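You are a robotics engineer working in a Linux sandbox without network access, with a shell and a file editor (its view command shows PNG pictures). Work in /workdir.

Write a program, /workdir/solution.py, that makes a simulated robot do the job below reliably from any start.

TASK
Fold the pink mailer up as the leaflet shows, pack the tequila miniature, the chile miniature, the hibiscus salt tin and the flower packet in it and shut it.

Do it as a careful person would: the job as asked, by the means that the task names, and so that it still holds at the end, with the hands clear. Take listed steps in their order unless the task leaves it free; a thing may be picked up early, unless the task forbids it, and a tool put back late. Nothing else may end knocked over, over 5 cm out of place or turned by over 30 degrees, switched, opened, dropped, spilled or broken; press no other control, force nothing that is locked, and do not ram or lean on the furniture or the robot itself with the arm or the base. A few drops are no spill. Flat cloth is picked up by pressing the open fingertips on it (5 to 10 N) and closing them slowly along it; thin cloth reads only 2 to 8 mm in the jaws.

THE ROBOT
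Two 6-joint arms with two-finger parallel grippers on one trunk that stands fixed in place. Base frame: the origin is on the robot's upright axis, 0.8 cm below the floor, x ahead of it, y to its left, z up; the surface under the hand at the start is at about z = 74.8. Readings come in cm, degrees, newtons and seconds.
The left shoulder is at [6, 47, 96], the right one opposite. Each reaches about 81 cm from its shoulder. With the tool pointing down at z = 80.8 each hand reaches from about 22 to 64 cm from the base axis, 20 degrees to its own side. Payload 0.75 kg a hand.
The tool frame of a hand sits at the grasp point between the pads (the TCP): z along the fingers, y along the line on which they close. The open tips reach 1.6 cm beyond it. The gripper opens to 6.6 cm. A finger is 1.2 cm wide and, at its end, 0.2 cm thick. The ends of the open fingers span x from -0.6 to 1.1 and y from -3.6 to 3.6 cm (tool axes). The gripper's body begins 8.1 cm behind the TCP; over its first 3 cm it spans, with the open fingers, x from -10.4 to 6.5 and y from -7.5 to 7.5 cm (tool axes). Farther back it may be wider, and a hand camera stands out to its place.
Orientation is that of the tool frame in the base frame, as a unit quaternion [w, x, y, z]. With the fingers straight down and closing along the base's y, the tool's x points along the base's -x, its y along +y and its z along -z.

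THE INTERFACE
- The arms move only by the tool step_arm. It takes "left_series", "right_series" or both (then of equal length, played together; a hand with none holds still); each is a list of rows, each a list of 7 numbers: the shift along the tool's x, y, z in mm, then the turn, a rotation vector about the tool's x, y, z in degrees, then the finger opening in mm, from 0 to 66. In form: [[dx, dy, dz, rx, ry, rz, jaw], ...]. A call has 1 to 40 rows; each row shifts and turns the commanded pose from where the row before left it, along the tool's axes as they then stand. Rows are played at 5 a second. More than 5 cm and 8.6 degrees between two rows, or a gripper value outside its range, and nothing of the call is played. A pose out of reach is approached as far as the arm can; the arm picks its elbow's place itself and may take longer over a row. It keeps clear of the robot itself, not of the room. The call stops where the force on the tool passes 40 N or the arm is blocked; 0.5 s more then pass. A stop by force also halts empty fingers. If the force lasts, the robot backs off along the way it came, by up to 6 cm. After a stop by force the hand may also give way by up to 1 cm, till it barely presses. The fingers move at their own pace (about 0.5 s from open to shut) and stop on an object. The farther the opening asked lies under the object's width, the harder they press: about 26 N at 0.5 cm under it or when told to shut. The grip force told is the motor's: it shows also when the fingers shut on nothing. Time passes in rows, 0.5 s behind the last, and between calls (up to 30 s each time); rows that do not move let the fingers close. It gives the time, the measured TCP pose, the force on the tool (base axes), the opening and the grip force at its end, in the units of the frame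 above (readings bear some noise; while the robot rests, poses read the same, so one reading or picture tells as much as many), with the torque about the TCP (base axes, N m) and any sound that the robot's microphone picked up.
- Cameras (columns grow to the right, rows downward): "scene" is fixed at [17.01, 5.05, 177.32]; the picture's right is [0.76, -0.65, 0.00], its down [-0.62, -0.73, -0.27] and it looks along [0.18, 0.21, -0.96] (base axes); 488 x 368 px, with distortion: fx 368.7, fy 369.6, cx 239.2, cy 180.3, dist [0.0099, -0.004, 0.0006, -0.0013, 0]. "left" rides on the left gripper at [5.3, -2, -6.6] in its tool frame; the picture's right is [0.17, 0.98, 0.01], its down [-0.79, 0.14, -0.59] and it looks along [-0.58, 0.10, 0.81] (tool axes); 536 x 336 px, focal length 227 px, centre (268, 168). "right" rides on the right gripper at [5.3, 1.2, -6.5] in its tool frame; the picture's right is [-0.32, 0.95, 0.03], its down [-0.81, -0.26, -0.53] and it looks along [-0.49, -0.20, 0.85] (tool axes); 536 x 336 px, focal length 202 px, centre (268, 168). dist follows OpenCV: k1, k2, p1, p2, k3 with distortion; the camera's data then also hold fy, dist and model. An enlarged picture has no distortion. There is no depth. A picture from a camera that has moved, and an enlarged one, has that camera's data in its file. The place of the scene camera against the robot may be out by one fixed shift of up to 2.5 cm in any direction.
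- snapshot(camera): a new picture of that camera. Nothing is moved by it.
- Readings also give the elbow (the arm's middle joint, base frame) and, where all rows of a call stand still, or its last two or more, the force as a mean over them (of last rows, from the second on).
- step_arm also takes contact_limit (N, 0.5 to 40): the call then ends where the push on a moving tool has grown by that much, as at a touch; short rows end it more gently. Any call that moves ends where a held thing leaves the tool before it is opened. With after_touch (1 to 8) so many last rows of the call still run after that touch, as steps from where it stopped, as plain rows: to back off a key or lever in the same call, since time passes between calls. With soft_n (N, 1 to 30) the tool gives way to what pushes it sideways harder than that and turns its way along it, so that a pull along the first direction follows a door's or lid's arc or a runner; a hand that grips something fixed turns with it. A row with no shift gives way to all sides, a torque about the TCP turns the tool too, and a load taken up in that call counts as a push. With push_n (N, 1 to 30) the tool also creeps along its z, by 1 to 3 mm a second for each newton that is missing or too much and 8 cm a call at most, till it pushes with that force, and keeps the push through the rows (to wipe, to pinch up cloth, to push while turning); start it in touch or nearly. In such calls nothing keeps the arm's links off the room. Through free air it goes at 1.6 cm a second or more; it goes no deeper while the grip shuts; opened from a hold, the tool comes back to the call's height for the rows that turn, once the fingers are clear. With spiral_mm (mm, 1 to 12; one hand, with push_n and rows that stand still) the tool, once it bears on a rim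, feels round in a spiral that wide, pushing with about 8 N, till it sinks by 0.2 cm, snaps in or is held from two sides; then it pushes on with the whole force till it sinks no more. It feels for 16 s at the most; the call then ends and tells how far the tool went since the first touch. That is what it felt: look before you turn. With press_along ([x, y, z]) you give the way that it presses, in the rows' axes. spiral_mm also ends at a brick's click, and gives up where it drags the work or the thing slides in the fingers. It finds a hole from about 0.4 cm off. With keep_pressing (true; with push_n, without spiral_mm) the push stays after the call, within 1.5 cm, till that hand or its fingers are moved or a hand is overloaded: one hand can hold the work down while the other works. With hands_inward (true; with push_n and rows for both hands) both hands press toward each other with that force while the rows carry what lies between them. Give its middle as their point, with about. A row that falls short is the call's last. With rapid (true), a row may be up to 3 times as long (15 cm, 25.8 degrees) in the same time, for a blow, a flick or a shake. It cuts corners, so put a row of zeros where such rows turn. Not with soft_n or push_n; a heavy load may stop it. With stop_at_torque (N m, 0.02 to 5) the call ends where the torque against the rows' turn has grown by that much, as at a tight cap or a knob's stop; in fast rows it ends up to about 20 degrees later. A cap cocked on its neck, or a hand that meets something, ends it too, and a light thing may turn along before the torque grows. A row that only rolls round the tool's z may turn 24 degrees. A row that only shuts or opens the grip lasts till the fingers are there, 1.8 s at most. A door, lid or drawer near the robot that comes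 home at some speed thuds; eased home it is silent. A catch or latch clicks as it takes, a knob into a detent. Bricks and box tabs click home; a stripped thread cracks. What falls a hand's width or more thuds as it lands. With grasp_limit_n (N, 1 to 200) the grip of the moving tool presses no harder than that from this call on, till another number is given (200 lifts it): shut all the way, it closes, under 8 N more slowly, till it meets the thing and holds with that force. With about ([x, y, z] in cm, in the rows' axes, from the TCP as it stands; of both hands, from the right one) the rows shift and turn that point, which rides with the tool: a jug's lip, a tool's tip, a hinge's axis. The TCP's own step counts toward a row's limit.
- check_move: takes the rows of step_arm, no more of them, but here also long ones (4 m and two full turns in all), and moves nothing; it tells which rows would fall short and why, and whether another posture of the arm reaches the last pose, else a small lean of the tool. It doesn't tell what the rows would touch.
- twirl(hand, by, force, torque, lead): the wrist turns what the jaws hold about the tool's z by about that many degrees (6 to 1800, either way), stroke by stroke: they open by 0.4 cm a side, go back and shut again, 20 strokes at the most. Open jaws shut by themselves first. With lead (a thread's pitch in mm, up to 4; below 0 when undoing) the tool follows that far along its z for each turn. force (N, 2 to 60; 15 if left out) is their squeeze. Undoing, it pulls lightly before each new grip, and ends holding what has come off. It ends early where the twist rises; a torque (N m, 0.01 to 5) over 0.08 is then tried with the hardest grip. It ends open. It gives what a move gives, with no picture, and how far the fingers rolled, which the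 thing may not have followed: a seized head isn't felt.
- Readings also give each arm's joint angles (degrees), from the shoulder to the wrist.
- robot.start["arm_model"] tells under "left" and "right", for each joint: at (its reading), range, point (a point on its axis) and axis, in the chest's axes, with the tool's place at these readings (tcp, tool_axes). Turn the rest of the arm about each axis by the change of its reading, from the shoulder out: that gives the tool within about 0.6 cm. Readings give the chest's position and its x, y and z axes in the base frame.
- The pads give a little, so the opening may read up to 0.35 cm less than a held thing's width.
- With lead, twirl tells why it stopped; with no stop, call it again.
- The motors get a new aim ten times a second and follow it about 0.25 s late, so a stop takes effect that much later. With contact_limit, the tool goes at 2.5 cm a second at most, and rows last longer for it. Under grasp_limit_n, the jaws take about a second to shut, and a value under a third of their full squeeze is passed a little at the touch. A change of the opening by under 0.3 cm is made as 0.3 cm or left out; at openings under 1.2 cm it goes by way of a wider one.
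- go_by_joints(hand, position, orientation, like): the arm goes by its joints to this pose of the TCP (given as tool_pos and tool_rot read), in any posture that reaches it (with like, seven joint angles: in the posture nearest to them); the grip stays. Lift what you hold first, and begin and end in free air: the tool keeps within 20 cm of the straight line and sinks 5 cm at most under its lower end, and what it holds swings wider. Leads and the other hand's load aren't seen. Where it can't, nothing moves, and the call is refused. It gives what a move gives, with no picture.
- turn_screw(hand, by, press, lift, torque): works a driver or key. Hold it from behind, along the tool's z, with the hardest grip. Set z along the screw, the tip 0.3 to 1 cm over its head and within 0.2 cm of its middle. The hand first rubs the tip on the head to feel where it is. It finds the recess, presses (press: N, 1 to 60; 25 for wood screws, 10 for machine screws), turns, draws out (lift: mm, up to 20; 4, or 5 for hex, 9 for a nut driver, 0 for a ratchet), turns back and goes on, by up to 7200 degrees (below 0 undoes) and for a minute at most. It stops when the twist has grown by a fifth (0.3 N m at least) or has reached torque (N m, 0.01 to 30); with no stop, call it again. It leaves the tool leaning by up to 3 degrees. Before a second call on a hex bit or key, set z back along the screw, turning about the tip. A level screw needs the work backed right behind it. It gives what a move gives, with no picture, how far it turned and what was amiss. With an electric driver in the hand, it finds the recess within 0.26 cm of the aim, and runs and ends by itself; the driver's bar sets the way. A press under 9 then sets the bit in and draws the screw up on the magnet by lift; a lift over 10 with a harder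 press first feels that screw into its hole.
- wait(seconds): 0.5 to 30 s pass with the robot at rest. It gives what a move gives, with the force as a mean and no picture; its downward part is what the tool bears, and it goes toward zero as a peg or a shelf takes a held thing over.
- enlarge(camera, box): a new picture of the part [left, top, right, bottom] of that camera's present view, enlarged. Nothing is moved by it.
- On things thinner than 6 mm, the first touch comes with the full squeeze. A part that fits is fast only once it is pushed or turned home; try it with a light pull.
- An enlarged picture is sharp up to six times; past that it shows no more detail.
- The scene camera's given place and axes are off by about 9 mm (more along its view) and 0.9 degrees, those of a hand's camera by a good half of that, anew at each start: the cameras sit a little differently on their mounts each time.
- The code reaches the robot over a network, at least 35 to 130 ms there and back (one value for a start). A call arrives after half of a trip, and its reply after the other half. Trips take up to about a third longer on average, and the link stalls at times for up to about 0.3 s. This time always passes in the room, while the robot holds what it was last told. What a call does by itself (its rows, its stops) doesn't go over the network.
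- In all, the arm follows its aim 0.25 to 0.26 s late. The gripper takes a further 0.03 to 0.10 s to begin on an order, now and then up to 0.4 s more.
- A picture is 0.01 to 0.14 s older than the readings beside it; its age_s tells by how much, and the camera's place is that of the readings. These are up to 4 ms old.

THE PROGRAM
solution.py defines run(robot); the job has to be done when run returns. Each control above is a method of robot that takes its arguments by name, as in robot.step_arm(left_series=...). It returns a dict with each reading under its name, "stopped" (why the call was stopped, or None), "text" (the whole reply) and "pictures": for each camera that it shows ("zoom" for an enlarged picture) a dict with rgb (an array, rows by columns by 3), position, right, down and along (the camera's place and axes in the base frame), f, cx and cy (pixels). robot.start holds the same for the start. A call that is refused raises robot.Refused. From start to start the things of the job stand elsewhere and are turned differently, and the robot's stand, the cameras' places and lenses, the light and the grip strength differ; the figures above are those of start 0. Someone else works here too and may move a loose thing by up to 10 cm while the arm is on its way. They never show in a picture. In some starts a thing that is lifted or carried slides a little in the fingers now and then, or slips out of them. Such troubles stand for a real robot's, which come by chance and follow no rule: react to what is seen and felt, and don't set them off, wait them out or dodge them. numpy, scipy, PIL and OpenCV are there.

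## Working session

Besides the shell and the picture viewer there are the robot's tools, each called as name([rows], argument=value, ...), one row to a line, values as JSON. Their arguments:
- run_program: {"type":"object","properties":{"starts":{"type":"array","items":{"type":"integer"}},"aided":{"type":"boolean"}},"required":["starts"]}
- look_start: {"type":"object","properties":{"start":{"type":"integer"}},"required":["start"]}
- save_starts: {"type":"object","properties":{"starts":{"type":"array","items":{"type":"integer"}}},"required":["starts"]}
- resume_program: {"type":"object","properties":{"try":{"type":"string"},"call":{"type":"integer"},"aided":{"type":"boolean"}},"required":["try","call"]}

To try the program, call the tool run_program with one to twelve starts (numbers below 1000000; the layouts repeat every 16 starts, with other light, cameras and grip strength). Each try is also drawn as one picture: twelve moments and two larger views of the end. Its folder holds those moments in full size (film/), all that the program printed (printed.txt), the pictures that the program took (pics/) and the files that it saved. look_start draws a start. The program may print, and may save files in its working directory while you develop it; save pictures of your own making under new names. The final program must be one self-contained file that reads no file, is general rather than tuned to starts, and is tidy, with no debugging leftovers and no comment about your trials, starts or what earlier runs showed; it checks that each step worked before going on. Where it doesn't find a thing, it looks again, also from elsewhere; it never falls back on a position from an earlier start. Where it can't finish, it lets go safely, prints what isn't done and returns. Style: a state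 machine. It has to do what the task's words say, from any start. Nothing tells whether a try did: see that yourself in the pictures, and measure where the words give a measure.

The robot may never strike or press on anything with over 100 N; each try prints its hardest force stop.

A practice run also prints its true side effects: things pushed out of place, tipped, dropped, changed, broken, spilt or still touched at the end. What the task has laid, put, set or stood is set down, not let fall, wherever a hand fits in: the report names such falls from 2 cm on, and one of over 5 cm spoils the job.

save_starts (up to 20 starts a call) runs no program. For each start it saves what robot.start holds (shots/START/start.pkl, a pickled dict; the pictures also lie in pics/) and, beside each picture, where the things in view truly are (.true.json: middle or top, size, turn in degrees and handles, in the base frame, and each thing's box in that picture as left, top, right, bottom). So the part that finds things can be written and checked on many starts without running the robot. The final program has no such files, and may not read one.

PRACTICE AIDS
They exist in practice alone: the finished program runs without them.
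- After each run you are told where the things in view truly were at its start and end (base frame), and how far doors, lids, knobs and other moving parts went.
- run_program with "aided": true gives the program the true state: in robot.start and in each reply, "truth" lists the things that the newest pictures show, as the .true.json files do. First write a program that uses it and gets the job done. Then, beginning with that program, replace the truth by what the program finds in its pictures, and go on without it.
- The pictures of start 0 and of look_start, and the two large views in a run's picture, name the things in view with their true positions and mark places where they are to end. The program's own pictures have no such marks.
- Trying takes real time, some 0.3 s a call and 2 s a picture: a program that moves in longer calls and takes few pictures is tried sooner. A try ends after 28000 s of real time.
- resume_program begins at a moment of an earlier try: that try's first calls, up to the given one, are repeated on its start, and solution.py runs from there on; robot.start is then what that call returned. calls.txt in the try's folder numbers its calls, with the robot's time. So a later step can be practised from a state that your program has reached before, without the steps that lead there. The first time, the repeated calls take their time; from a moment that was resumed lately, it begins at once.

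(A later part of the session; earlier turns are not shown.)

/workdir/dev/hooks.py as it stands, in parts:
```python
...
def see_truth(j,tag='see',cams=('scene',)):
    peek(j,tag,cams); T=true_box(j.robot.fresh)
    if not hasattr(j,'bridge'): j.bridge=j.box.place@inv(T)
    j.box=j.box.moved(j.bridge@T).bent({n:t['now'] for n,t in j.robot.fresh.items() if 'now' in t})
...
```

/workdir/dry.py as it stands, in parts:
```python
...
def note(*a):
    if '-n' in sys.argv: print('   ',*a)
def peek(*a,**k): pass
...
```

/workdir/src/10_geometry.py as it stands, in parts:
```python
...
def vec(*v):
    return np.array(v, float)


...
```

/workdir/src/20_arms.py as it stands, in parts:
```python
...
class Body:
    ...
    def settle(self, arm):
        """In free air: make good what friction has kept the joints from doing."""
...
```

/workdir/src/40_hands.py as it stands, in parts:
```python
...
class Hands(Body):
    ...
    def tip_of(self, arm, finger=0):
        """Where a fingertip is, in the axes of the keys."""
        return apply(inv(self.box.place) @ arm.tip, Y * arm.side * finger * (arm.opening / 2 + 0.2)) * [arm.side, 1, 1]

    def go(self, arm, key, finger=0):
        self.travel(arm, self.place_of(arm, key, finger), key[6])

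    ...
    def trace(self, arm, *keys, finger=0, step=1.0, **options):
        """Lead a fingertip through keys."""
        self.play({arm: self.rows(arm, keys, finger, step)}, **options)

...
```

```bash
cd /workdir && cat src/25_mailer.py src/40_hands.py src/50_job.py dev/hooks.py dev/x10.py mk.sh
```

```text
# ---------------------------------------------------------------- the mailer
# Mailer frame: origin on the middle of the floor's upper face, x to the right wall, y to the lid, z up.

CARD = 0.3


class Panel:
    """A flat part of the blank, creased to its parent at `crease` cm along `way` from the floor's middle."""

    def __init__(self, parent, way, crease, corners):
        self.parent, self.way = parent, way
        self.pivot, self.axis = crease * way - CARD / 2 * Z, np.cross(way, Z)
        self.corners = np.array(corners, float)
        if cv2.contourArea(self.corners.astype(np.float32), oriented=True) < 0:
            self.corners = self.corners[::-1]
        hull = cv2.convexHull(self.corners.astype(np.float32))[:, 0].astype(float)
        sides = np.roll(hull, -1, 0) - hull
        self.normals = sides[:, ::-1] * [1, -1] / norm(sides, axis=1)[:, None]
        self.limits = (self.normals * hull).sum(1)

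    def fold(self, angle):
        R = rot(self.axis * angle)
        return pose(self.pivot - R @ self.pivot, R)

    def beside(self, points):
        """How far outside the panel's outline points lie; below 0 inside it."""
        return (points[..., :2] @ self.normals.T - self.limits).max(-1)


def cut_blank():
    def across(half):
        return half + [(-x, y) for x, y in half[::-1] if x]

    def along(half):
        return half + [(x, -y) for x, y in half[::-1]]

    panels = {
        'floor': Panel(None, X, 0, across([(9.87, -5.9), (9.87, 5.9)])),
        'front wall': Panel('floor', -Y, 5.9, across([(0, -10.97), (0.55, -11.12), (0.97, -11.55), (1.12, -12.08), (9.6, -12.08), (9.6, -5.9)])),
        'back wall': Panel('floor', Y, 5.9, across([(9.6, 5.9), (9.6, 12.1)])),
        'lid': Panel('back wall', Y, 11.98, across([(8.8, 11.98), (8.8, 23.55)])),
        'tuck flap': Panel('lid', Y, 23.46, across([(8.33, 23.46), (8.33, 27), (8.15, 27.9), (7.6, 28.6), (7.1, 28.95), (6.2, 29.2)]))}
    ear = np.array([(9.5, 6.3), (14.72, 6.3), (15.1, 6.7), (15.1, 10.3), (12.58, 11.72), (9.5, 11.9)])
    wing = [(8.7, 12.43), (9.65, 12.58), (10.3, 12.87), (11.38, 13.63), (12.3, 14.62), (13.22, 15.92), (14.02, 17.27), (14.02, 21.15), (8.7, 23.1)]
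    inner = along([(22.7, 1.95), (23, 2.2), (23, 4.08), (22.7, 4.32), (22.7, 5.37), (16.62, 5.66)])
    for hand, side in zip(HANDS, (-1, 1)):
        for name, parent, crease, corners in (
                ('front ear', 'front wall', 9.5, ear * [1, -1]), ('back ear', 'back wall', 9.5, ear), ('lid wing', 'lid', 8.7, wing),
                ('outer wall', 'floor', 9.87, along([(16.05, 6.1), (9.87, 6.1)])),
                ('wall top', hand + ' outer wall', 15.93, along([(16.7, 5.67), (15.93, 5.67)])),
                ('inner wall', hand + ' wall top', 16.62, inner)):
            panels[hand + ' ' + name] = Panel(parent, side * X, crease, np.array(corners) * [side, 1])
    return panels


PANELS = cut_blank()


class Mailer:
    """Where the mailer lies and how far each crease is bent."""

    def __init__(self, place, angles=None):
        self.place = place
        self.angles = {**dict.fromkeys(PANELS, 0.0), **(angles or {})}
        self.frames = {None: place}
        for name, panel in PANELS.items():
            self.frames[name] = self.frames[panel.parent] @ panel.fold(self.angles[name])
        del self.frames[None]
        self.inverses = inv(np.array(list(self.frames.values())))

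    def moved(self, place):
        return Mailer(place, self.angles)

    def bent(self, angles):
        return Mailer(self.place, {**self.angles, **angles})

    def local(self, points):
        """The points in each panel's own flat frame."""
        return points @ self.inverses[:, :3, :3].transpose(0, 2, 1) + self.inverses[:, None, :3, 3]

    def distances(self, points):
        """From each panel to each point."""
        local = self.local(points)
        beside = np.array([panel.beside(p) for panel, p in zip(PANELS.values(), local)])
        return np.hypot(np.maximum(beside, 0), np.maximum(abs(local[..., 2] + CARD / 2) - CARD / 2, 0))


# ---------------------------------------------------------------- moving about the mailer

def pointing(azimuth, elevation, roll):
    """A tool that points along azimuth and down by elevation; with no roll its jaws are level."""
    return rot(Z * azimuth) @ rot(Y * (elevation - 90)) @ DOWN @ rot(Z * roll)


class Hands(Body):
    """Moves in the mailer's frame.

    A key is (x, y, z, azimuth, elevation, roll, opening) and maybe a force to push with.
    It is written for the right hand and mirrored for the left."""

    def other(self, arm):
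        return self.left if arm is self.right else self.right

    def gaps(self, arm, q, jaw):
        """The room between each ball of the arm and each kind of obstacle."""
        centres, radii = arm.balls(q, jaw)
        other = self.other(arm)
        theirs, their_radii = other.balls(other.goal, other.jaw)
        gaps = {'hand': (norm(centres[:, None] - theirs, axis=2) - their_radii).min(1),
                'mailer': self.box.distances(centres).min(0), 'table': centres[:, 2] - self.table}
        for name, (low, high) in self.blocks.items():
            gaps[name] = norm(np.maximum(0, np.maximum(low - centres, centres - high)), axis=1)
        return {name: gap - radii for name, gap in gaps.items()}

    def clearance(self, arm, q, jaw):
        return min(gap.min() for gap in self.gaps(arm, q, jaw).values())

    def route(self, arm, q, jaw):
        """Rows to the joint angles q that keep clear of everything known."""
        ends = (arm.goal, q)
        spare = [min(2.5, self.clearance(arm, end, jaw)) - 0.3 for end in ends]

        def length(way):
            return abs(np.diff(way, axis=0) * [1.2, 1.2, 1, 0.5, 0.5, 0.4]).max(1)

        def lack(way):
            marks = np.r_[0, np.cumsum(length(way) + 1e-6)]
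            worst = 0
            for s in np.arange(1, marks[-1], 2.0):
                at = vec(*(np.interp(s, marks, joint) for joint in np.transpose(way)))
                wanted = min(2.5, spare[0] + 0.1 * s, spare[1] + 0.1 * (marks[-1] - s))
                worst = max(worst, wanted - self.clearance(arm, at, jaw), 0.03 * (min(12, abs(q[4]), abs(arm.goal[4])) - abs(at[4])))
                if worst > best[0]:
                    break
            return worst

        def exits(end):
            T = arm.chain.fk(end)
            home = unit((arm.shoulder - T[:3, 3]) * [1, 1, 0])
            tries = [arm.chain.ik(shifted(T, by), end) for by in (5 * Z, -6 * T[:3, 2], 12 * Z, -14 * T[:3, 2], 8 * Z + 10 * home, 22 * Z + 5 * home)]
            return [[]] + [[at] for at, miss in tries if miss < 1]

        middles = [[], [REST[arm.hand]], [np.r_[REST[arm.hand][:5], (arm.goal[5] + q[5]) / 2]],
                   [np.r_[REST[arm.hand][:5], arm.goal[5]], np.r_[REST[arm.hand][:5], q[5]]]]
        outs, ins = exits(arm.goal), exits(q)
        best = (np.inf, None)
        for way in sorted(([arm.goal] + a + m + b + [q] for a in outs for m in middles for b in ins), key=lambda way: length(way).sum()):
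            best = min(best, (lack(way), way), key=lambda pair: pair[0])
            if best[0] == 0:
                break
        if best[0] > 2:
            raise Trouble('the %s hand finds no clear way' % arm.hand)
        rows = []
        for at in best[1][1:]:
            rows = arm.swing(at, jaw, rows)
        return rows

    def travel(self, arm, T, jaw=None):
        q = arm.solve(T)
        if q is None:
            raise Trouble('the %s hand cannot reach %s' % (arm.hand, np.round(T[:3, 3], 1)))
        self.play({arm: self.route(arm, q, arm.jaw if jaw is None else jaw)})

    def park(self, arm):
        self.play({arm: self.route(arm, np.r_[REST[arm.hand][:5], arm.goal[5]], arm.jaw)})

    def place_of(self, arm, key, finger=0):
        """The tip pose of a key; finger -1 or 1 puts the tip of that finger (by the tool's y) on its point."""
        x, y, z, azimuth, elevation, roll, jaw = key[:7]
        R = pointing(90 + arm.side * (azimuth - 90), elevation, arm.side * roll)
        return self.box.place @ pose((arm.side * x, y, z), R) @ pose(-Y * arm.side * finger * (jaw / 2 + 0.2))

    def tip_of(self, arm, finger=0):
        """Where a fingertip is, in the axes of the keys."""
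        return apply(inv(self.box.place) @ arm.tip, Y * arm.side * finger * (arm.opening / 2 + 0.2)) * [arm.side, 1, 1]

    def go(self, arm, key, finger=0):
        self.travel(arm, self.place_of(arm, key, finger), key[6])

    def rows(self, arm, keys, finger=0, step=1.0):
        keys = np.array([(*key, 0, 0, 0)[:10] for key in keys], float)
        axes = self.box.place[:3, :3] * [arm.side, 1, 1]
        rows = arm.line([self.place_of(arm, keys[0], finger)], keys[0, 6], step, push=axes @ keys[0, 7:])
        for a, b in zip(keys, keys[1:]):
            count = max(1, math.ceil(max(norm(b[:3] - a[:3]) / step, abs(b[3:6] - a[3:6]).max() / 6, abs(b[6] - a[6]) / 0.7)))
            for key in np.linspace(a, b, count + 1)[1:]:
                rows = arm.line([self.place_of(arm, key, finger)], key[6], 3 * step, 8, rows, axes @ key[7:])
        return rows

    def trace(self, arm, *keys, finger=0, step=1.0, **options):
        """Lead a fingertip through keys."""
        self.play({arm: self.rows(arm, keys, finger, step)}, **options)

    def hold(self, arm, x, y, attitude, force=17, jaw=6.0):
        """Press the flat card onto the table with both fingertips."""
        self.go(arm, (x, y, 2, *attitude, jaw))
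        self.trace(arm, (x, y, 0.5, *attitude, jaw))
        self.settle(arm)
        self.trace(arm, *[(x, y, 0.1, *attitude, jaw, 0, 0, -f) for f in (2, 4, 4, 4, force / 2, force)], step=0.2)

    def let_go(self, arm, up=2.0):
        self.move(arm, arm.aim, arm.aim, shifted(arm.aim, up * Z))

    def scoop(self, arm, crease, length, attitude, jaw=0, angle=55, force=8):
        """Bend up a flat panel by pushing on its cut edge with a fingertip, first on the table and then along its arc."""
        azimuth, finger = attitude[0], -np.sign(attitude[2]) * (jaw > 0)
        way = vec(cos(azimuth), sin(azimuth), 0)
        edge = vec(*crease, 0) - length * way

        def key(inward, z, push=0, press=0):
            return (*(edge + inward * way + z * Z), *attitude, jaw, *(push * way - press * Z))

        def tip():
            p = self.tip_of(arm, finger) - edge
            return vec(p @ way, p[2])

        self.go(arm, key(-0.6, 2), finger)
        self.trace(arm, key(-0.55, 0.4), finger=finger)
        self.settle(arm)
        for depth in (-0.3, -0.45, -0.6):
            self.trace(arm, key(-0.5, depth), finger=finger, step=0.2)
            note('  land', tip())
            if tip()[1] < -0.1:
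                break
        for ease in (0, 0.1, 0.2, 0.3):
            self.trace(arm, key(0, depth + ease, 5 + 8 * ease, 2), finger=finger)
            note('  edge', tip())
            if tip()[0] > -0.15:
                break
        self.trace(arm, key(0, depth, 5, 7), finger=finger)
        note('  seat', tip())
        rise = [key(length * (1 - cos(a)), length * sin(a) - CARD, force * cos(a), force * sin(a)) for a in np.linspace(0, angle, 10)[1:]]
        self.trace(arm, key(0, depth, force, 4), *rise, finger=finger)
        note('  up', tip(), norm(tip() - [length, 0]) - length)
        self.trace(arm, rise[-1][:7], key(0, length * sin(angle) - 1), key(-1.5, 3), finger=finger)


def behind(crease, azimuth, angle, radius, lift=0.3):
    """A point on the outer face of a panel that turns about a crease on the table, toward azimuth."""
    way = vec(cos(azimuth), sin(azimuth), 0)
    return vec(*crease, -CARD / 2) + (radius * sin(angle) - lift * cos(angle)) * Z - (radius * cos(angle) + lift * sin(angle)) * way


# ---------------------------------------------------------------- the job

class Job(Hands):
    """The state machine: each state does one step, checks it and names the next."""

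    def survey(self):
        """Find the blank and use it to calibrate both arms and all three cameras."""
        self.rest()
        scene = self.picture('scene')
        camera = camera_pose(scene)
        seen, agree, _ = fit_blank(scene, inv(camera) @ search_blank(scene, camera, 74.6))
        rough = camera @ seen
        blank = flat_pose(*rough[:2, 3], 74.6, heading(rough[:3, 0]))
        note('scene', agree, untwist(blank))
        views = []
        for arm in self.arms:
            lags = []
            for q in viewpoints(arm, self.robot.start['pictures'][arm.hand], blank, 9):
                before = arm.goal
                self.play({arm: arm.swing(q) + [(q, arm.jaw, FREE)]})
                lags.append((np.sign(q - before) * (abs(q - before) > 2), arm.goal - arm.offset + arm.bias + arm.lead * arm.play - arm.q))
                picture = self.picture(arm.hand)
                camera = arm.camera(picture)
                fits = [fit_blank(picture, inv(camera) @ guess) for guess in (blank, search_blank(picture, camera, blank[2, 3], blank))]
                T, agree, info = max(fits, key=lambda fit: fit[1])
                note(arm.hand, q, [f[1] for f in fits])
                if agree >= 60:
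                    views.append((arm, arm.q, picture, T, info))
            for j in range(6):
                rows = np.array([(abs(way[j]), way[j], abs(way[j]) * lag[j]) for way, lag in lags] + [(1, 0, arm.bias[j]), (0, 2, 2 * arm.play[j])])
                arm.bias[j], play = np.linalg.lstsq(rows[:, :2], rows[:, 2], rcond=None)[0]
                arm.play[j] = max(0.1, play)
            self.rest(arm)
            blank, worst = calibrate(self.arms, views, blank)
            note('cal', untwist(blank), worst)
        for arm in self.arms:
            note(arm.hand, 'off', arm.offset, 'mount', arm.mount_error, 'bias', arm.bias, 'play', arm.play)
        self.scene_fix = blank @ inv(rough)
        self.box, self.table = Mailer(blank), blank[2, 3] - CARD
        self.blocks = {'trunk': (vec(-20, -58, 77), vec(17.5, 58, 83.5))}
        return 'next'

# ---- development only
import pickle, os, time, traceback, glob
np.set_printoptions(precision=2,suppress=True,linewidth=220)
_OUT=None; LOG=[]; DRY=False
def note(*a):
    global _OUT
    if _OUT is None: _OUT=open('out.txt','w')
    print(*[round(x,2) if isinstance(x,float) else x for x in a],file=_OUT,flush=True)
class Spy:
    def __init__(s,robot): s.r=robot; s.start=robot.start; s.Refused=robot.Refused; s.n=0; s.truth={}; s.fresh={}; s.clock=0; s.tag=''; s.job=None; s.eat(robot.start)
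    def eat(s,r):
        s.clock=r.get('clock',s.clock); s.fresh={t['name'].replace('pink mailer ',''):t for t in r.get('truth') or []}; s.truth.update(s.fresh)
    def __getattr__(s,name):
        def call(**k):
            s.n+=1; r=getattr(s.r,name)(**k); s.eat(r)
            for l in r['text'].split('\n'):
                if not l.startswith(('left','right','clock','chest','stops so')) and name not in('snapshot','enlarge') : note('   >>',s.n,l)
            for c,p in (r.get('pictures') or {}).items():
                j=s.job; cam=k.get('camera',c)
                LOG.append(dict(tag=f'{s.tag} #{s.n}',cam=cam,pic=p,truth=dict(s.fresh),box=(j.box.place,dict(j.box.angles)) if hasattr(j,'box') else None,fix=getattr(j,'scene_fix',None),
                   arms={a.hand:dict(q=a.q+a.offset,tip=a.tip,opening=a.opening,camera=a.camera(p) if a.hand==cam else None) for a in j.arms}))
            return r
        return call
def short(n): return ''.join(w[0] for w in n.split()).upper() if n!='lid' else 'LID'
def angles(j): return ' '.join(f"{short(n)}={t['now']:.0f}" for n,t in sorted(j.robot.fresh.items()) if 'now' in t and abs(t['now'])>=1)
def state(j,tag=''):
    B=inv(j.box.place); t=j.robot.fresh.get('pink mailer')
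    note(f'[{j.robot.n} {j.robot.clock:.0f}s] {tag}:',*[f"{a.hand[0]} {apply(B,a.tip[:3,3]).round(1)} e{(B[:3,:3]@(a.tip[:3,3]-a.aim[:3,3])).round(1)}" for a in j.arms if abs(a.goal-REST[a.hand]).max()>8],'|',angles(j),'|',*((t['centre'],t['yaw'],t['tilt']) if t else ()))
def peek(j,tag,cams=('scene',),at=(0,3,4),half=25):
    old=j.robot.tag; j.robot.tag=tag; fresh={}
    for c in cams:
        if c=='scene':
            sc=j.robot.start['pictures']['scene']; C=inv(j.scene_fix@camera_pose(sc)); p=apply(C@j.box.place,at); u=pixels(sc,p); w=half*sc['f']/p[2]
            j.robot.enlarge(camera='scene',box=[int(v) for v in np.clip([u[0]-w,u[1]-w*.75,u[0]+w,u[1]+w*.75],0,[488,368,488,368])])
        else: j.robot.snapshot(camera=c)
        fresh.update(j.robot.fresh)
    j.robot.fresh=fresh; state(j,tag); j.robot.tag=old
def keep(j,name):
    d=dict(j.__dict__); r=d.pop('robot'); arms=[dict(a.__dict__,chain=None) for a in d.pop('arms')]; d.pop('left'); d.pop('right'); d['box']=(j.box.place,j.box.angles)
    pickle.dump((d,arms,r.start,name),open(f'ck_{r.n}.pkl','wb')); note(f'=== {name} at call {r.n}, {r.clock:.0f}s, cpu {time.process_time():.0f}')
def restore(robot,path):
    d,arms,start,name=pickle.load(open(path,'rb')); now=robot.start; robot.start=start; robot.n=int(path.split('_')[-1][:-4])
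    j=Job(robot); j.blocks={'trunk': (vec(-20, -58, 77), vec(17.5, 58, 83.5))}; j.__dict__.update(d); j.box=Mailer(*j.box) if isinstance(j.box,tuple) else Mailer(j.box)
    for a,s in zip(j.arms,arms): s.pop('chain'); a.__dict__.update(s)
    return j,name
def run(robot):
    robot=Spy(robot)
    try:
        j,name=restore(robot,RESUME) if RESUME else (Job(robot),'survey')
        robot.job=j; experiment(j,name)
    except Exception: note(traceback.format_exc())
    finally:
        for e in LOG: e['pic']=dict(e['pic'])
        pickle.dump(LOG,open('log.pkl','wb')); pickle.dump(MOT,open('mot.pkl','wb'))
PIV={'front wall':(0,-5.9),'back wall':(0,5.9),'left outer wall':(-9.87,0),'right outer wall':(9.87,0)}
FLAT={'left wall top':(-15.93,0),'right wall top':(15.93,0),'left inner wall':(-16.62,0),'right inner wall':(16.62,0)}
def true_box(T):
    m=T['pink mailer']; P=[((0,0),m['centre'])]+[(p,T[n]['pivot']) for n,p in PIV.items() if n in T]
    P+=[(p,T[n]['pivot']) for n,p in FLAT.items() if n in T and T[n]['pivot'][2]<m['centre'][2]+.6]
    ax=[(n,heading(T[n]['axis'])) for n in T if 'axis' in T[n] and (n in PIV or n in FLAT or n in('lid','tuck flap'))]
    def f(x):
        B=flat_pose(x[0],x[1],0,x[2])
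        return np.r_[np.concatenate([(apply(B,(*a,0))-b)[:2] for a,b in P])/.03,(x[2]-m['yaw'])/.3,[wrap(x[2]-h,90)/.3 for n,h in ax[:1]]]
    x=least_squares(f,[*m['centre'][:2],m['yaw']]).x
    return flat_pose(x[0],x[1],0,x[2])
def see_truth(j,tag='see',cams=('scene',)):
    peek(j,tag,cams); T=true_box(j.robot.fresh)
    if not hasattr(j,'bridge'): j.bridge=j.box.place@inv(T)
    j.box=j.box.moved(j.bridge@T).bent({n:t['now'] for n,t in j.robot.fresh.items() if 'now' in t})
def closeup(j,arm,finger,tag,half=26):
    if DRY: return
    p=j.robot.start['pictures'][arm.hand]; u=pixels(p,apply(inv(arm.mount@twist(arm.mount_error)),Y*arm.side*finger*(arm.opening/2+.2)))
    j.robot.tag=tag; j.robot.enlarge(camera=arm.hand,box=[int(v) for v in (u[0]-half*1.4,u[1]-half,u[0]+half*1.4,u[1]+half)])

MOT=[]
_take=Body.take
def take(self,reply):
    q0=[a.q for a in self.arms]; _take(self,reply)
    MOT.append([dict(n=self.robot.n,q0=p,q=a.q,cmd=a.chain.ik(a.told@Chain.TIP,a.q)[0],goal=a.goal-a.offset,lead=a.lead,bias=a.bias,play=a.play,push=a.push,force=a.force,torque=reply[a.hand+'_torque']) for a,p in zip(self.arms,q0)])
Body.take=take
def step(j,tag,angles,cams=('scene',)):
    j.box=j.box.bent(angles); see_truth(j,tag,cams)
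def experiment(j,name):
    L,R=j.arms
    j.let_go(R); j.hold(R,11,-4.3,(105,52,0),jaw=5); see_truth(j)
    x=-3
    j.scoop(L,(x,23.46),5.74,(270,75,90)); step(j,'scooped',{'tuck flap':23})
    j.trace(L,(x,30.5,2,265,44,90,0),(x,29.5,.7,265,42,90,0),(x,27.2,.7,265,42,90,0),(x,26,2.5,260,35,90,0),(x,24.5,4.5,255,30,90,0)); step(j,'under',{'back wall':10,'lid':10},('scene','right'))
    assert j.box.angles['back wall']>3
    j.trace(L,(x,24.5,4.5,255,30,90,0),(-1,18,7,250,30,90,0)); step(j,'mid',{'back wall':25,'lid':15},('scene','right'))
    j.trace(L,(-1,18,7,250,30,90,0),(0,11,6,255,28,90,0)); step(j,'deep',{'back wall':50,'lid':15},('scene','left'))
    K=lambda a,el,r=4.8,F=0:(*behind((0,5.9),270,a,r),265,el,90,0,0,-F*sin(a),F*cos(a))
    j.trace(L,(0,11,6,255,28,90,0),K(70,28,5.3),K(90,35,F=2)); step(j,'90',{'back wall':90,'lid':10},('scene','left'))
    j.trace(L,K(90,35,F=2),K(105,42,F=2.5),K(120,50,F=3)); step(j,'120',{'back wall':120,'lid':10},('scene','left'))
    j.let_go(R,1); j.move(R,shifted(R.aim,j.box.place[:3,:3]@vec(9,-7,2))); j.park(R); step(j,'free',{},('scene','left'))
    j.trace(L,K(120,50,F=3),K(140,60,F=3.5),K(160,70,F=4),K(180,75,F=8),step=.6); step(j,'180',{'back wall':175,'lid':0},('scene','left'))
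    j.trace(L,K(180,75),K(150,65),K(120,50),K(95,38),K(80,32),(0,12,5,265,30,90,0),step=.8); step(j,'rest',{'back wall':90,'lid':0},('scene','left'))
    j.park(L); step(j,'parked',{},('scene',)); keep(j,'front')
#!/bin/bash
# mk.sh experiment.py [run call]
cd /workdir; { cat src/*.py dev/hooks.py dev/$1; if [ -n "$2" ]; then echo "RESUME='$(ls -d /workdir/runs/$2*)/ck_$3.pkl'"; else echo "RESUME=None"; fi; } > solution.py; python3 -m py_compile solution.py
```

```bash
cd /workdir && cat src/30_blank.py dev/x9.py dev/lib.py dry.py sheet.py out.sh; ./out.sh 60; ls runs | tail -8
```

```text
# ---------------------------------------------------------------- the flat blank

HALF_OUTLINE = [
    (0, -10.97), (0.55, -11.12), (0.97, -11.55), (1.12, -12.08), (9.6, -12.08), (9.6, -11.9), (12.58, -11.72),
    (15.1, -10.3), (15.1, -6.7), (14.72, -6.3), (14.72, -6.1), (16.15, -6.1), (16.15, -5.68), (22.7, -5.37),
    (22.7, -4.32), (23, -4.08), (23, -2.2), (22.7, -1.95), (22.7, 1.95), (23, 2.2), (23, 4.08), (22.7, 4.32),
    (22.7, 5.37), (16.15, 5.68), (16.15, 6.1), (14.72, 6.1), (14.72, 6.3), (15.1, 6.7), (15.1, 10.3),
    (12.58, 11.72), (9.6, 11.9), (9.6, 12.18), (8.85, 12.18), (8.85, 12.45), (9.65, 12.58), (10.3, 12.87),
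    (11.38, 13.63), (12.3, 14.62), (13.22, 15.92), (14.02, 17.27), (14.02, 21.15), (8.85, 23.05), (8.85, 23.7),
    (8.33, 23.7), (8.33, 27), (8.15, 27.9), (7.6, 28.6), (7.1, 28.95), (6.2, 29.2)]
OUTLINE = np.array(HALF_OUTLINE + [(-x, y) for x, y in HALF_OUTLINE[:0:-1]])
SLOTS = [vec(x, y) + [(-0.23, -1.25), (-0.23, 1.25), (0.23, 1.25), (0.23, -1.25)]
         for x in (-9.27, 9.27) for y in (-3.13, 3.13)]


def rim(loops, step=0.5):
    """Points along closed polygons, with their outward normals."""
    points, normals = [], []
    for loop in loops:
        for a, b in zip(loop, np.roll(loop, -1, 0)):
            length = norm(b - a)
            if length > 0.55:
                n = max(1, int(length / step))
                points += [(*(a + (b - a) * t), 0) for t in (np.arange(n) + 0.5) / n]
                normals += [((b - a)[1] / length, (a - b)[0] / length, 0)] * n
    return np.array(points), np.array(normals)


RIM, RIM_NORMALS = rim([OUTLINE] + SLOTS)


def camera_pose(picture):
    return pose(picture['position'], orthonormal(np.column_stack([picture[k] for k in ('right', 'down', 'along')])))


def pixels(picture, points):
    """Array coordinates (column, row) of points given in the camera's frame."""
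    depth = np.maximum(points[..., 2], 1e-2)
    x, y = points[..., 0] / depth, points[..., 1] / depth
    if 'dist' in picture:
        k1, k2, p1, p2, k3 = picture['dist']
        x, y = np.clip(x, -3, 3), np.clip(y, -3, 3)
        r = np.minimum(x * x + y * y, 2)
        x, y = x * k + 2 * p1 * x * y + p2 * (r + 2 * x * x), y * k + p1 * (r + 2 * y * y) + 2 * p2 * x * y
    return np.stack([picture['cx'] - 0.5 + picture['f'] * x, picture['cy'] - 0.5 + picture.get('fy', picture['f']) * y], -1)


def sample(image, at):
    at = np.clip(at, -1e4, 1e4).astype(np.float32)
    return cv2.remap(image, at[..., 0], at[..., 1], cv2.INTER_LINEAR)


def smooth(picture, sigma=0.7):
    return cv2.GaussianBlur(picture['rgb'].astype(np.float32), (0, 0), sigma)


def search_blank(picture, camera, level, near=None):
    """Rough pose of the flat blank: its outline matched against the picture laid flat on the table."""
    image = smooth(picture, 1.2)
    redness = (image[..., 0] - image[..., 1]) / (image[..., 0] + image[..., 1] + 10)
    evidence = ((redness > 0.11) & (image[..., 0] > 75)).astype(np.float32) - ((redness < 0.02) & (image[..., 1] > 35))
    centre, reach, yaws = vec(40, 15), 60, np.arange(0, 360, 4)
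    if near is not None:
        centre, reach, yaws = near[:2, 3], 32 + 14, heading(near[:3, 0]) + np.arange(-24, 25, 3)
    ticks = np.arange(-reach, reach + 1.0)
    grid = np.stack([*np.meshgrid(ticks + centre[0], ticks + centre[1]), np.full((len(ticks),) * 2, level)], -1)
    plan = sample(evidence, pixels(picture, apply(inv(camera), grid)))
    best = (-np.inf, None)
    for yaw in yaws:
        shape = np.zeros((65, 65), np.float32)
        cv2.fillPoly(shape, [np.round((OUTLINE @ rot(Z * yaw)[:2, :2].T + 32) * 16).astype(np.int32)], 1, shift=4)
        shape = 2 * shape - cv2.dilate(shape, np.ones((9, 9)))
        _, score, _, at = cv2.minMaxLoc(cv2.matchTemplate(plan, shape, cv2.TM_CCORR))
        if score > best[0]:
            best = (score, flat_pose(*(centre + at + 32 - reach), level, yaw))
    return best[1]


def fit_blank(picture, T, reaches=(20, 12, 7, 4, 3)):
    """Refine T, the flat blank's pose in the camera's frame, on its rim.

    Gives the pose, how many rim points agree with it, and the information matrix of the pose."""
    image = smooth(picture)
    red, green = image[..., 0] - image[..., 1], image[..., 1].copy()
    size = vec(*red.shape[::-1])
    for reach in reaches:
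        at = pixels(picture, apply(T, RIM))
        along = pixels(picture, apply(T, RIM + 0.05 * np.cross(Z, RIM_NORMALS))) - at
        out = pixels(picture, apply(T, RIM + 0.05 * RIM_NORMALS)) - at
        normal = along[:, ::-1] * [1, -1] / (norm(along, axis=1)[:, None] + 1e-9)
        normal *= np.sign((normal * out).sum(1))[:, None]
        ticks = np.arange(-reach - 3, reach + 3.1, 0.5)
        probes = at[:, None] + ticks[None, :, None] * normal[:, None]
        r, g = sample(red, probes), sample(green, probes)
        ticks, drop = ticks[6:-6], np.maximum(r[:, 4:-8] - r[:, 8:-4], 0)
        inside = ((probes[:, 6:-6] > 4) & (probes[:, 6:-6] < size - 5)).all(-1)
        strength = drop * (r[:, 12:] < 8) * (r[:, :-12] > 20) * (g[:, 12:] > 30) * inside
        peak = np.argmax(strength * np.exp(-0.5 * (ticks / reach) ** 2), 1)
        seen = (strength[np.arange(len(peak)), peak] > 10) & (apply(T, RIM)[:, 2] > 3)
        if seen.sum() < 25:
            return T, 0, np.zeros((6, 6))
        window = np.clip(peak[:, None] + np.arange(-3, 4), 0, len(ticks) - 1)
        weight = np.take_along_axis(drop, window, 1) ** 2 + 1e-9
        found = (at + normal * ((weight * ticks[window]).sum(1) / weight.sum(1))[:, None])[seen]

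        def misses(x):
            return np.r_[((pixels(picture, apply(T @ twist(x), RIM[seen])) - found) * normal[seen]).sum(1), 0.03 * x]

        fit = least_squares(misses, np.zeros(6), loss='cauchy', f_scale=max(0.5, reach / 6), max_nfev=15)
        T = T @ twist(fit.x)
    return T, int((abs(fit.fun[:-6]) < 0.5).sum()), fit.jac.T @ fit.jac


def viewpoints(arm, picture, blank, count):
    """Varied postures from which the hand's camera sees much of the blank's rim."""
    rng, options = np.random.default_rng(1), []
    rows, columns = picture['rgb'].shape[:2]
    for _ in range(1500):
        p = vec(rng.uniform(28, 44), rng.uniform(0, 32) if arm.side < 0 else rng.uniform(-14, 14), blank[2, 3] + rng.uniform(7, 20))
        R = rot(Z * heading(p - arm.shoulder)) @ rot(X * rng.uniform(-35, 35)) @ rot(Y * rng.uniform(-40, 15)) @ DOWN @ rot(Z * rng.uniform(-160, 160))
        at = pixels(picture, apply(inv(pose(p, R) @ arm.mount) @ blank, RIM))
        if ((at > 10) & (at < [columns - 10, rows / 2])).all(1).sum() > 95:
            q = arm.solve(pose(p, R))
            if q is not None and q[4] > 20 and q[2] > 25 and abs(q[3]) < 65 and abs(q[5]) < 165:
                options.append(q)
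                if len(options) == 80:
                    break
    if len(options) < count:
        raise Trouble('the %s hand cannot look at the mailer' % arm.hand)
    options = np.array(options)
    scaled = options / options.std(0)
    chosen = [int(np.argmin(options[:, 5]))]
    while len(chosen) < count:
        chosen.append(int(np.argmax(norm(scaled[:, None] - scaled[chosen], axis=2).min(1))))
    return sorted(options[chosen], key=lambda q: q[5])


def calibrate(arms, views, blank):
    """Joint offsets, camera mounts and the blank's pose from views (arm, q, picture, pose seen, information)."""
    floor = np.diag(vec(0.04, 0.04, 0.04, 0.05, 0.05, 0.05) ** 2)
    weights = [np.linalg.cholesky(inv(inv(info + 1e-6 * np.eye(6)) + floor)).T for *_, info in views]
    spread = np.r_[np.tile([1.5, 0.6, 0.6, 3.5, 1.5, 3.5, 0.4, 0.4, 0.6, 0.3, 0.3, 0.3], 2), 5, 5, 2, 10]

    def misses(x):
        for arm, part in zip(arms, (x[:12], x[12:24])):
            arm.offset, arm.mount_error = part[:6].copy(), part[6:].copy()
        B = blank @ flat_pose(*x[24:])
        return np.concatenate([W @ untwist(inv(arm.camera(picture, q) @ seen) @ B)
                               for (arm, q, picture, seen, _), W in zip(views, weights)] + [x / spread])

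    before = [arm.offset for arm in arms]
    start = np.concatenate([np.r_[arm.offset, arm.mount_error] for arm in arms] + [np.zeros(4)])
    fit = least_squares(misses, start, loss='soft_l1', f_scale=2, x_scale=spread, max_nfev=25)
    worst = abs(misses(fit.x)[:-28]).reshape(-1, 6).max(1)
    for arm, offset in zip(arms, before):
        arm.goal = arm.goal + arm.offset - offset
    return blank @ flat_pose(*fit.x[24:]), worst
def tap(j,a,x,y,roll,F=4):
    K=lambda z,F=0:(x,y,z,0,90,roll,0,0,0,-F)
    j.trace(a,K(.9),K(.4),step=.4); j.settle(a); j.trace(a,K(.2),K(-.1,F/2),K(-.1,F),step=.3); p=j.tip_of(a); return p
def carry(j,a,to):
    B=j.box.place; turn=wrap(to[2]-heading(B[:3,0])); G=inv(B)@shifted(a.tip,.25*Z)
    j.move(a,*[flat_pose(*(B[:2,3]+(vec(*to[:2])-B[:2,3])*t),B[2,3],heading(B[:3,0])+turn*t)@G for t in np.linspace(0,1,9)],step=1.2,turn=4)
    j.box=j.box.moved(flat_pose(*to[:2],B[2,3],to[2])); see_truth(j,'carried'); note(to,untwist(j.box.place),j.tip_of(a),a.opening)
def experiment(j,name):
    L,R=j.arms
    j.go(L,(9.25,3.1,2,0,90,-90,0))
    for x in (9.25,9.1,9.4,9.2,9.3):
        p=tap(j,L,x,3.1,-90); note(p)
        if p[2]<-.08: break
    carry(j,L,(35,6,-15)); j.hold(R,7,-4,(80,55,0),jaw=4)
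    j.let_go(L); j.let_go(R); j.park(L); see_truth(j); j.hold(R,0,3,(85,55,0)); see_truth(j); keep(j,'tuck')
    A=L; e=vec(0,29.2,0)
    for el,F,jaw in ((70,8,0),(70,8,0),(60,8,0),(60,8,0),(50,8,0),(50,8,0),(80,8,3),(80,6,3),(60,6,0)):
        K=lambda y,z,fy=0,fz=0:(*(e+[0,-y,z]),270,el,90,jaw,0,-fy,-fz); f=-1 if jaw else 0
        out=[]
        def show(t): out.extend([t,(j.tip_of(A,f)-e)[1:]*[-1,1]])
        j.go(A,K(-.6,2),f); j.trace(A,K(-.5,.3),finger=f); j.settle(A); j.trace(A,K(-.5,-.25),finger=f,step=.2); show('down')
        j.trace(A,K(0,-.25,F*.7,2),finger=f); show('edge')
        j.trace(A,K(0,-.25,F*.7,7),finger=f); show('seat')
        j.trace(A,K(0.15,1.5,F),finger=f,step=.6); show('up'); closeup(j,A,f,'up')
        note(el,F,jaw,*out,angles(j))
        j.trace(A,K(-1,1.5),K(-1,2.5),K(1,2.5),K(1,-.1),K(1,-.1),K(1,1),finger=f); see_truth(j)
import glob,pickle,json,sys,time
exec(''.join(open(f).read() for f in sorted(glob.glob('/workdir/src/*.py'))))
np.set_printoptions(precision=2,suppress=True,linewidth=200)
def start(n): return pickle.load(open(f'/workdir/shots/{n}/start.pkl','rb'))
def truth(n):
    out={}
    for f in glob.glob(f'/workdir/shots/{n}/pics/*.true.json'):
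        d=json.load(open(f)); d=d if isinstance(d,list) else d.get('things',d)
        out.update({t['name']:t for t in d})
    return out
def rundir(a):
    a=str(a)
    if a.startswith('last'): return sorted(glob.glob('/workdir/runs/*'))[-1+int(a[4:] or 0)]
    return sorted(glob.glob(f'/workdir/runs/{int(a):03d}_*' if a.isdigit() else f'/workdir/runs/{a}'))[0]
def log(a): return pickle.load(open(rundir(a)+'/log.pkl','rb'))
def bgr(p,g=.75): return np.ascontiguousarray((255*(p['rgb'][...,::-1]/255.)**g).astype(np.uint8))
def sheet(ims,cols,out='/workdir/v/a.png'):
    h=max(i.shape[0] for i in ims); w=max(i.shape[1] for i in ims)
    ims=[cv2.copyMakeBorder(i,0,h-i.shape[0],0,w-i.shape[1],0) for i in ims]
    while len(ims)%cols: ims.append(ims[0]*0)
    cv2.imwrite(out,np.vstack([np.hstack(ims[r:r+cols]) for r in range(0,len(ims),cols)]))
#!/usr/bin/env python3
# dry run of solution.py from its checkpoint, no physics: prints clearances per call
import sys,types
src=open('/workdir/solution.py').read(); exec(src)
QUIET='-q' in sys.argv
def note(*a):
    if '-n' in sys.argv: print('   ',*a)
def peek(*a,**k): pass
see_truth=state=peek
def keep(j,name): print('==',name)
DRY=True
class R:
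    start={}; n=0; clock=0; fresh={}; truth={}; tag=''
    def wait(s,**k): pass
    def snapshot(s,**k): pass
def part(i): return 'tip' if i<24 and i%6<2 else 'fing' if i<24 else 'rail' if i<34 else 'brkt' if i<37 else 'motor' if i<39 else 'cam' if i<41 else 'arm'
def play(self,plan,**o):
    f=sys._getframe(1); who=f.f_code.co_name
    while f.f_code.co_name in('trace','move','travel','go','grip','park'): f=f.f_back
    for arm,rows in plan.items():
        G=[self.gaps(arm,q,jw) for q,jw,_ in rows]; Q=np.array([r[0] for r in rows]); msg=[]
        for k in G[0]:
            g=np.array([x[k] for x in G])
            if k in('mailer','table') and who not in('travel','park'): g[:,[i for i in range(24) if i%6<(2 if k=='table' else 4)]]=9
            r,i=np.unravel_index(g.argmin(),g.shape)
            if g[r,i]<(1.0 if k!='table' else .3): msg.append(f'{k}:{part(i)} {g[r,i]:.1f}@{r}')
        if abs(Q[:,4]).min()<14: msg.append(f'q5 {abs(Q[:,4]).min():.0f}')
        if Q[:,2].min()<35: msg.append(f'elbow {Q[:,2].min():.0f}')
        R.clock+=.6+.2*len(rows)
        if msg or not QUIET: print(f'{f.f_code.co_name}:{f.f_lineno} {who} {arm.hand[0]} n={len(rows)}',Q[-1].round().astype(int),*msg)
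        arm.goal,arm.jaw,arm.push=rows[-1]; arm.q=arm.goal-arm.offset; arm.opening=arm.jaw
Body.play=play
j,name=restore(R(),RESUME); experiment(j,name); print('time',R.clock,'cpu',time.process_time())
#!/usr/bin/env python3
# usage: sheet.py RUNDIR|last[-n] indices(a:b,c) cols width
import sys,glob,pickle,cv2,numpy as np
def rundir(a):
    if a.startswith('last'): return sorted(glob.glob('/workdir/runs/*'))[-1+int(a[4:] or 0)]
    return glob.glob(f'/workdir/runs/{int(a):03d}_*')[0]
if __name__=='__main__':
    d=rundir(sys.argv[1]); L=pickle.load(open(d+'/log.pkl','rb'))
    idx=[]
    for s in sys.argv[2].split(','):
        if ':' in s: idx+=list(range(len(L)))[slice(*[int(x) if x else None for x in s.split(':')])]
        elif s.lstrip('-').isdigit(): idx.append(int(s)%len(L))
        else: idx+=[i for i,e in enumerate(L) if s in e['tag']+' '+e['cam']]
    cols=int(sys.argv[3]); w=int(sys.argv[4]); h=int(w*.72)
    ims=[]
    for i in idx:
        im=L[i]['pic']['rgb'][...,::-1]; im=(255*(im/255.)**.75).astype(np.uint8)
        k=min(w/im.shape[1],h/im.shape[0]); im=cv2.resize(im,None,fx=k,fy=k,interpolation=cv2.INTER_AREA if k<1 else cv2.INTER_CUBIC)
        o=np.zeros((h,w,3),np.uint8); o[:im.shape[0],:im.shape[1]]=im[:h,:w]
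        cv2.putText(o,f"{i} {L[i]['cam'][0]} {L[i]['tag']}",(3,13),0,.45,(0,255,255),1); ims.append(o)
    while len(ims)%cols: ims.append(ims[0]*0)
    cv2.imwrite(sys.argv[5] if len(sys.argv)>5 else '/workdir/v/a.png',np.vstack([np.hstack(ims[r:r+cols]) for r in range(0,len(ims),cols)]))
    print(d,len(L))
#!/bin/bash
cd /workdir; d=$(ls -d runs/* | tail -1); echo $d $(date +%H:%M); tail -n ${1:-200} $d/out.txt | cut -c1-260
runs/035_start9 02:45
[125 181s] see: l [-7.8 35.3 30.5] e[-0.3 -0.2 -0.1] r [10.9 -4.1  0.4] e[-0.1  0.2  0.3] |  | [35.2, 7.1, 74.4] -10.0 0
  land [-0.41 -0.08]
  land [-0.43 -0.2 ]
  edge [-0.35 -0.22]
  edge [ 0.06 -0.22]
  seat [ 0.06 -0.21]
  up [0.61 3.93] 0.72
[137 197s] scooped: l [ 2.9 30.4  3.2] e[-0.1 -0.3  0.2] r [10.9 -4.3  0.4] e[-0.   0.1  0.3] |  | [35.2, 6.9, 74.4] -9.0 0
[140 201s] under: l [ 3.2 24.4  4.7] e[ 0.2 -0.1  0.2] r [10.8 -4.3  0.4] e[-0.   0.1  0.3] |  | [35.2, 7.0, 74.4] -9.0 0
[143 203s] mid: l [ 1.2 18.1  7.1] e[0.2 0.1 0.1] r [10.8 -4.3  0.4] e[-0.   0.1  0.3] |  | [35.2, 7.0, 74.4] -9.0 0
[146 206s] deep: l [ 0.1 11.1  6.2] e[0.1 0.1 0.2] r [10.8 -4.3  0.4] e[-0.   0.1  0.3] |  | [35.2, 7.0, 74.4] -9.0 0
[149 208s] 90: l [-0.6  5.8  4.5] e[-0.6 -0.4 -0.1] r [10.8 -4.3  0.4] e[-0.   0.1  0.3] |  | [35.2, 7.0, 74.4] -9.0 0
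[152 210s] 120: l [-0.9  3.5  3.8] e[-0.9 -0.2 -0.4] r [10.8 -4.3  0.4] e[-0.   0.1  0.3] |  | [35.2, 7.0, 74.4] -9.0 0
[157 218s] free: l [-0.9  3.6  3.7] e[-0.9 -0.2 -0.4] r [ -5.7 -31.3  33.5] e[ 0.2 -0.2  0.2] |  | [35.2, 7.0, 74.4] -9.0 0
[160 221s] 180: l [-0.4  1.7  0.1] e[-0.4  0.6 -0.1] r [ -5.6 -31.4  33.5] e[ 0.2 -0.3  0.2] |  | [35.3, 6.9, 74.4] -9.0 0
[163 226s] rest: l [-0. 12.  5.] e[-0.  0. -0.] r [ -5.7 -31.3  33.5] e[ 0.2 -0.3  0.2] |  | [35.4, 6.7, 74.4] -9.0 0
[165 230s] parked: l [-8.  35.9 30.4] e[-0.2 -0.3 -0.1] r [ -5.8 -31.1  33.5] e[ 0.2 -0.3  0.2] |  | [35.4, 6.7, 74.4] -9.0 0
=== front at call 165, 230s, cpu 1
028_start9
029_start9
030_start9
031_start9
032_start9
033_start9
034_start9
035_start9
```

View /workdir/start0/pics/000_scene.png

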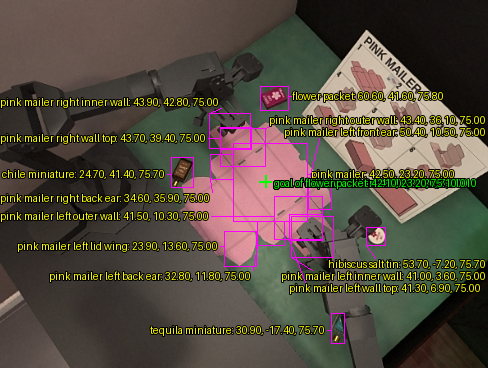

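```bash
cd /workdir && cat > dev/x12.py <<'E'
def experiment(j,name):
    L,R=j.arms
    note(L.chain.low,L.chain.high,L.shoulder,R.shoulder)
    see_truth(j)
    arm=L; crease=(-3,23.46); length=5.74; attitude=(270,75,90); jaw=0; force=8; finger=0
    way=vec(0,-1,0); edge=vec(*crease,0)-length*way
    def key(inward,z,push=0,press=0): return (*(edge+inward*way+z*Z),*attitude,jaw,*(push*way-press*Z))
    def tip():
        p=j.tip_of(arm,finger)-edge; return vec(p@way,p[2])
    j.go(arm,key(-.6,2)); j.trace(arm,key(-.55,.4)); j.settle(arm)
    j.trace(arm,key(-.5,-.45),step=.2); note('land',tip())
    j.trace(arm,key(0,-.35,6,2)); note('edge',tip())
    j.trace(arm,key(0,-.45,5,7)); note('seat',tip())
    for z in (.6,1.5,3,4.5,6,8,10,12):
        j.trace(arm,key(23.3-math.sqrt(23.3**2-z*z),z,7),step=.6); note(z,tip(),arm.force); peek(j,f'z{z}',('scene','right'))
E
./mk.sh x12.py 031 119
```

```text
(no output)
```

resume_program(try="031_start9", call=119, aided=true)

```text
start 9: the program ran to its end; ended at 195 s after 33 calls; force stops 0; side effects: kit box is still touched; picture: runs/036_start9/film.png
truly, at the start (base frame, cm): pink mailer middle [31.8, 16.8, 74.4], turned -39.0 degrees; tequila miniature middle [22.1, 50.1, 75.2], turned 34.0 degrees; pink mailer inside top [32.1, 17.1, 74.5], turned -39.0 degrees; chile miniature middle [27.6, -9.7, 75.2], turned -47.0 degrees; hibiscus salt tin middle [40.2, 48.9, 75.1], turned 177.0 degrees; flower packet middle [42.7, -13.9, 75.2], turned -4.0 degrees; pink mailer front wall middle [26.2, 9.8, 74.4], turned to 0.0 degrees (shut 90.0, open 0.0); pink mailer right front ear middle [35.7, 2.3, 74.4], turned to -0.0 degrees (shut 90.0, open 0.0); pink mailer right outer wall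 middle [41.9, 8.7, 74.4], turned to -0.0 degrees (shut 90.0, open 0.0); pink mailer right wall top middle [44.5, 6.6, 74.4], turned to 0.0 degrees (shut 90.0, open 0.0); pink mailer left front ear middle [16.8, 17.5, 74.4], turned to -0.0 degrees (shut 90.0, open 0.0); pink mailer right inner wall middle [47.1, 4.5, 74.4], turned to 0.0 degrees (shut 90.0, open 0.0); pink mailer left lid wing middle [34.5, 37.5, 74.4], turned to 0.0 degrees (shut 90.0, open 0.0); pink mailer left back ear middle [27.9, 31.2, 74.4], turned to 0.0 degrees (shut 90.0, open 0.0); pink mailer left outer wall middle [21.8, 24.8, 74.4], turned to -0.0 degrees (shut 90.0, open 0.0); pink mailer back wall middle [37.4, 23.7, 74.4], turned to -0.0 degrees (shut 90.0, open 0.0)
truly, at the end (base frame, cm): pink mailer middle [35.1, 6.9, 74.4], turned -10.0 degrees; tequila miniature middle [22.1, 50.1, 75.2], turned 34.0 degrees; pink mailer inside top [35.2, 7.3, 74.5], turned -10.0 degrees; chile miniature middle [27.6, -9.7, 75.2], turned -47.0 degrees; hibiscus salt tin middle [40.2, 48.9, 75.1], turned 177.0 degrees; flower packet middle [42.7, -13.9, 75.2], turned -4.0 degrees; pink mailer back wall middle [36.6, 15.7, 74.4], turned to -0.0 degrees (shut 90.0, open 0.0); pink mailer front wall middle [33.6, -1.9, 74.4], turned to 0.1 degrees (shut 90.0, open 0.0); pink mailer left outer wall middle [22.4, 9.1, 74.4], turned to 0.0 degrees (shut 90.0, open 0.0); pink mailer right outer wall middle [47.8, 4.7, 74.4], turned to 0.0 degrees (shut 90.0, open 0.0); pink mailer left back ear middle [24.7, 17.7, 74.4], turned to 0.1 degrees (shut 90.0, open 0.0); pink mailer tuck flap middle [39.6, 32.7, 74.5], turned to 0.5 degrees (shut 90.0, open 0.0); pink mailer right back ear middle [48.5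, 13.5, 74.4], turned to 0.0 degrees (shut 90.0, open 0.0); pink mailer lid middle [38.1, 24.4, 74.4], turned to 0.4 degrees (shut 90.0, open 0.0); pink mailer left wall top middle [19.0, 9.7, 74.4], turned to 0.0 degrees (shut 90.0, open 0.0); pink mailer left front ear middle [21.6, 0.3, 74.4], turned to 0.0 degrees (shut 90.0, open 0.0)
truly, parts that move: pink mailer front wall turns from 90 (shut) to 0 (open) degrees: 0 at the start, 0 to 0.1 on the way, 0.1 at the end; pink mailer right front ear turns from 90 (shut) to 0 (open) degrees: -0 at the start, -0 to -0 on the way, -0 at the end; pink mailer right outer wall turns from 90 (shut) to 0 (open) degrees: -0 at the start, -0 to -0 on the way, 0 at the end; pink mailer right wall top turns from 90 (shut) to 0 (open) degrees: 0 at the start, 0 to 0 on the way, -0 at the end; pink mailer left front ear turns from 90 (shut) to 0 (open) degrees: -0 at the start, -0 to -0 on the way, 0 at the end; pink mailer right inner wall turns from 90 (shut) to 0 (open) degrees: 0 at the start, 0 to 0 on the way, 0 at the end; pink mailer left lid wing turns from 90 (shut) to 0 (open) degrees: 0 at the start, 0 to 0 on the way, 0 at the end; pink mailer left back ear turns from 90 (shut) to 0 (open) degrees: 0 at the start, 0 to 0.1 on the way, 0.1 at the end
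```

```bash
cd /workdir && ./out.sh 40; ./sheet.py last 5:17 4 400
```

```text
runs/036_start9 02:46
[-172. -101.    5. -172. -102. -172.] [172.  67. 175. 172. 123. 172.] [ 5.98 47.   96.01] [  5.98 -47.    96.01]
[120 173s] see: l [-7.7 35.3 30.5] e[-0.3 -0.2 -0. ] r [-0.1  3.1  0.5] e[-0.   0.1  0.4] |  | [35.1, 7.0, 74.4] -10.0 0
land [-0.26 -0.22]
edge [ 0.11 -0.21]
seat [ 0.13 -0.2 ]
0.6 [0.18 0.51] [ 4.   7.6 -4.7]
[131 185s] z0.6: l [ 2.9 29.   0.5] e[-0.1 -0.2 -0.1] r [-0.   3.   0.4] e[-0.   0.1  0.3] | BW=1 LID=1 | [35.1, 6.9, 74.4] -10.0 0
1.5 [0.22 1.52] [ 3.1  7.3 -5.3]
[134 186s] z1.5: l [ 2.9 29.   1.5] e[-0.1 -0.2  0. ] r [-0.   3.   0.4] e[-0.   0.1  0.3] | BW=2 LID=3 | [35.1, 6.9, 74.4] -10.0 0
3 [0.37 3.01] [ 1.5  7.6 -4.5]
[137 188s] z3: l [ 2.9 28.8  3. ] e[-0.1 -0.2  0. ] r [-0.   3.   0.4] e[-0.   0.1  0.3] | BW=4 LID=5 TF=1 | [35.1, 6.9, 74.4] -10.0 0
4.5 [0.66 4.45] [ 0.7  8.1 -3.8]
[140 189s] z4.5: l [ 2.9 28.5  4.5] e[-0.1 -0.2 -0. ] r [-0.   3.   0.4] e[-0.   0.1  0.3] | BW=6 LID=8 TF=2 | [35.1, 6.9, 74.4] -10.0 0
6 [1.05 5.94] [ 1.3  8.7 -3.9]
[143 190s] z6: l [ 2.9 28.2  5.9] e[-0.1 -0.3 -0.1] r [-0.   3.   0.4] e[-0.   0.1  0.3] | BW=7 LID=10 TF=4 | [35.1, 6.9, 74.4] -10.0 0
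8 [3.42 7.88] [ 1.1  0.6 -4.7]
[146 192s] z8: l [ 2.4 25.8  7.9] e[-0.6 -2.  -0.1] r [-0.   3.   0.4] e[-0.   0.1  0.3] |  | [35.1, 6.9, 74.4] -10.0 0
10 [4.33 9.86] [-1.3  0.2 -4.6]
[149 194s] z10: l [ 2.2 24.9  9.9] e[-0.8 -2.1 -0.1] r [-0.   3.   0.4] e[-0.   0.1  0.3] |  | [35.1, 6.9, 74.4] -10.0 0
12 [ 5.5  11.89] [ 0.5  1.2 -5. ]
[152 195s] z12: l [ 2.3 23.7 11.9] e[-0.7 -2.2 -0.1] r [-0.   3.   0.4] e[-0.   0.1  0.3] |  | [35.1, 6.9, 74.4] -10.0 0
/workdir/runs/036_start9 17
```

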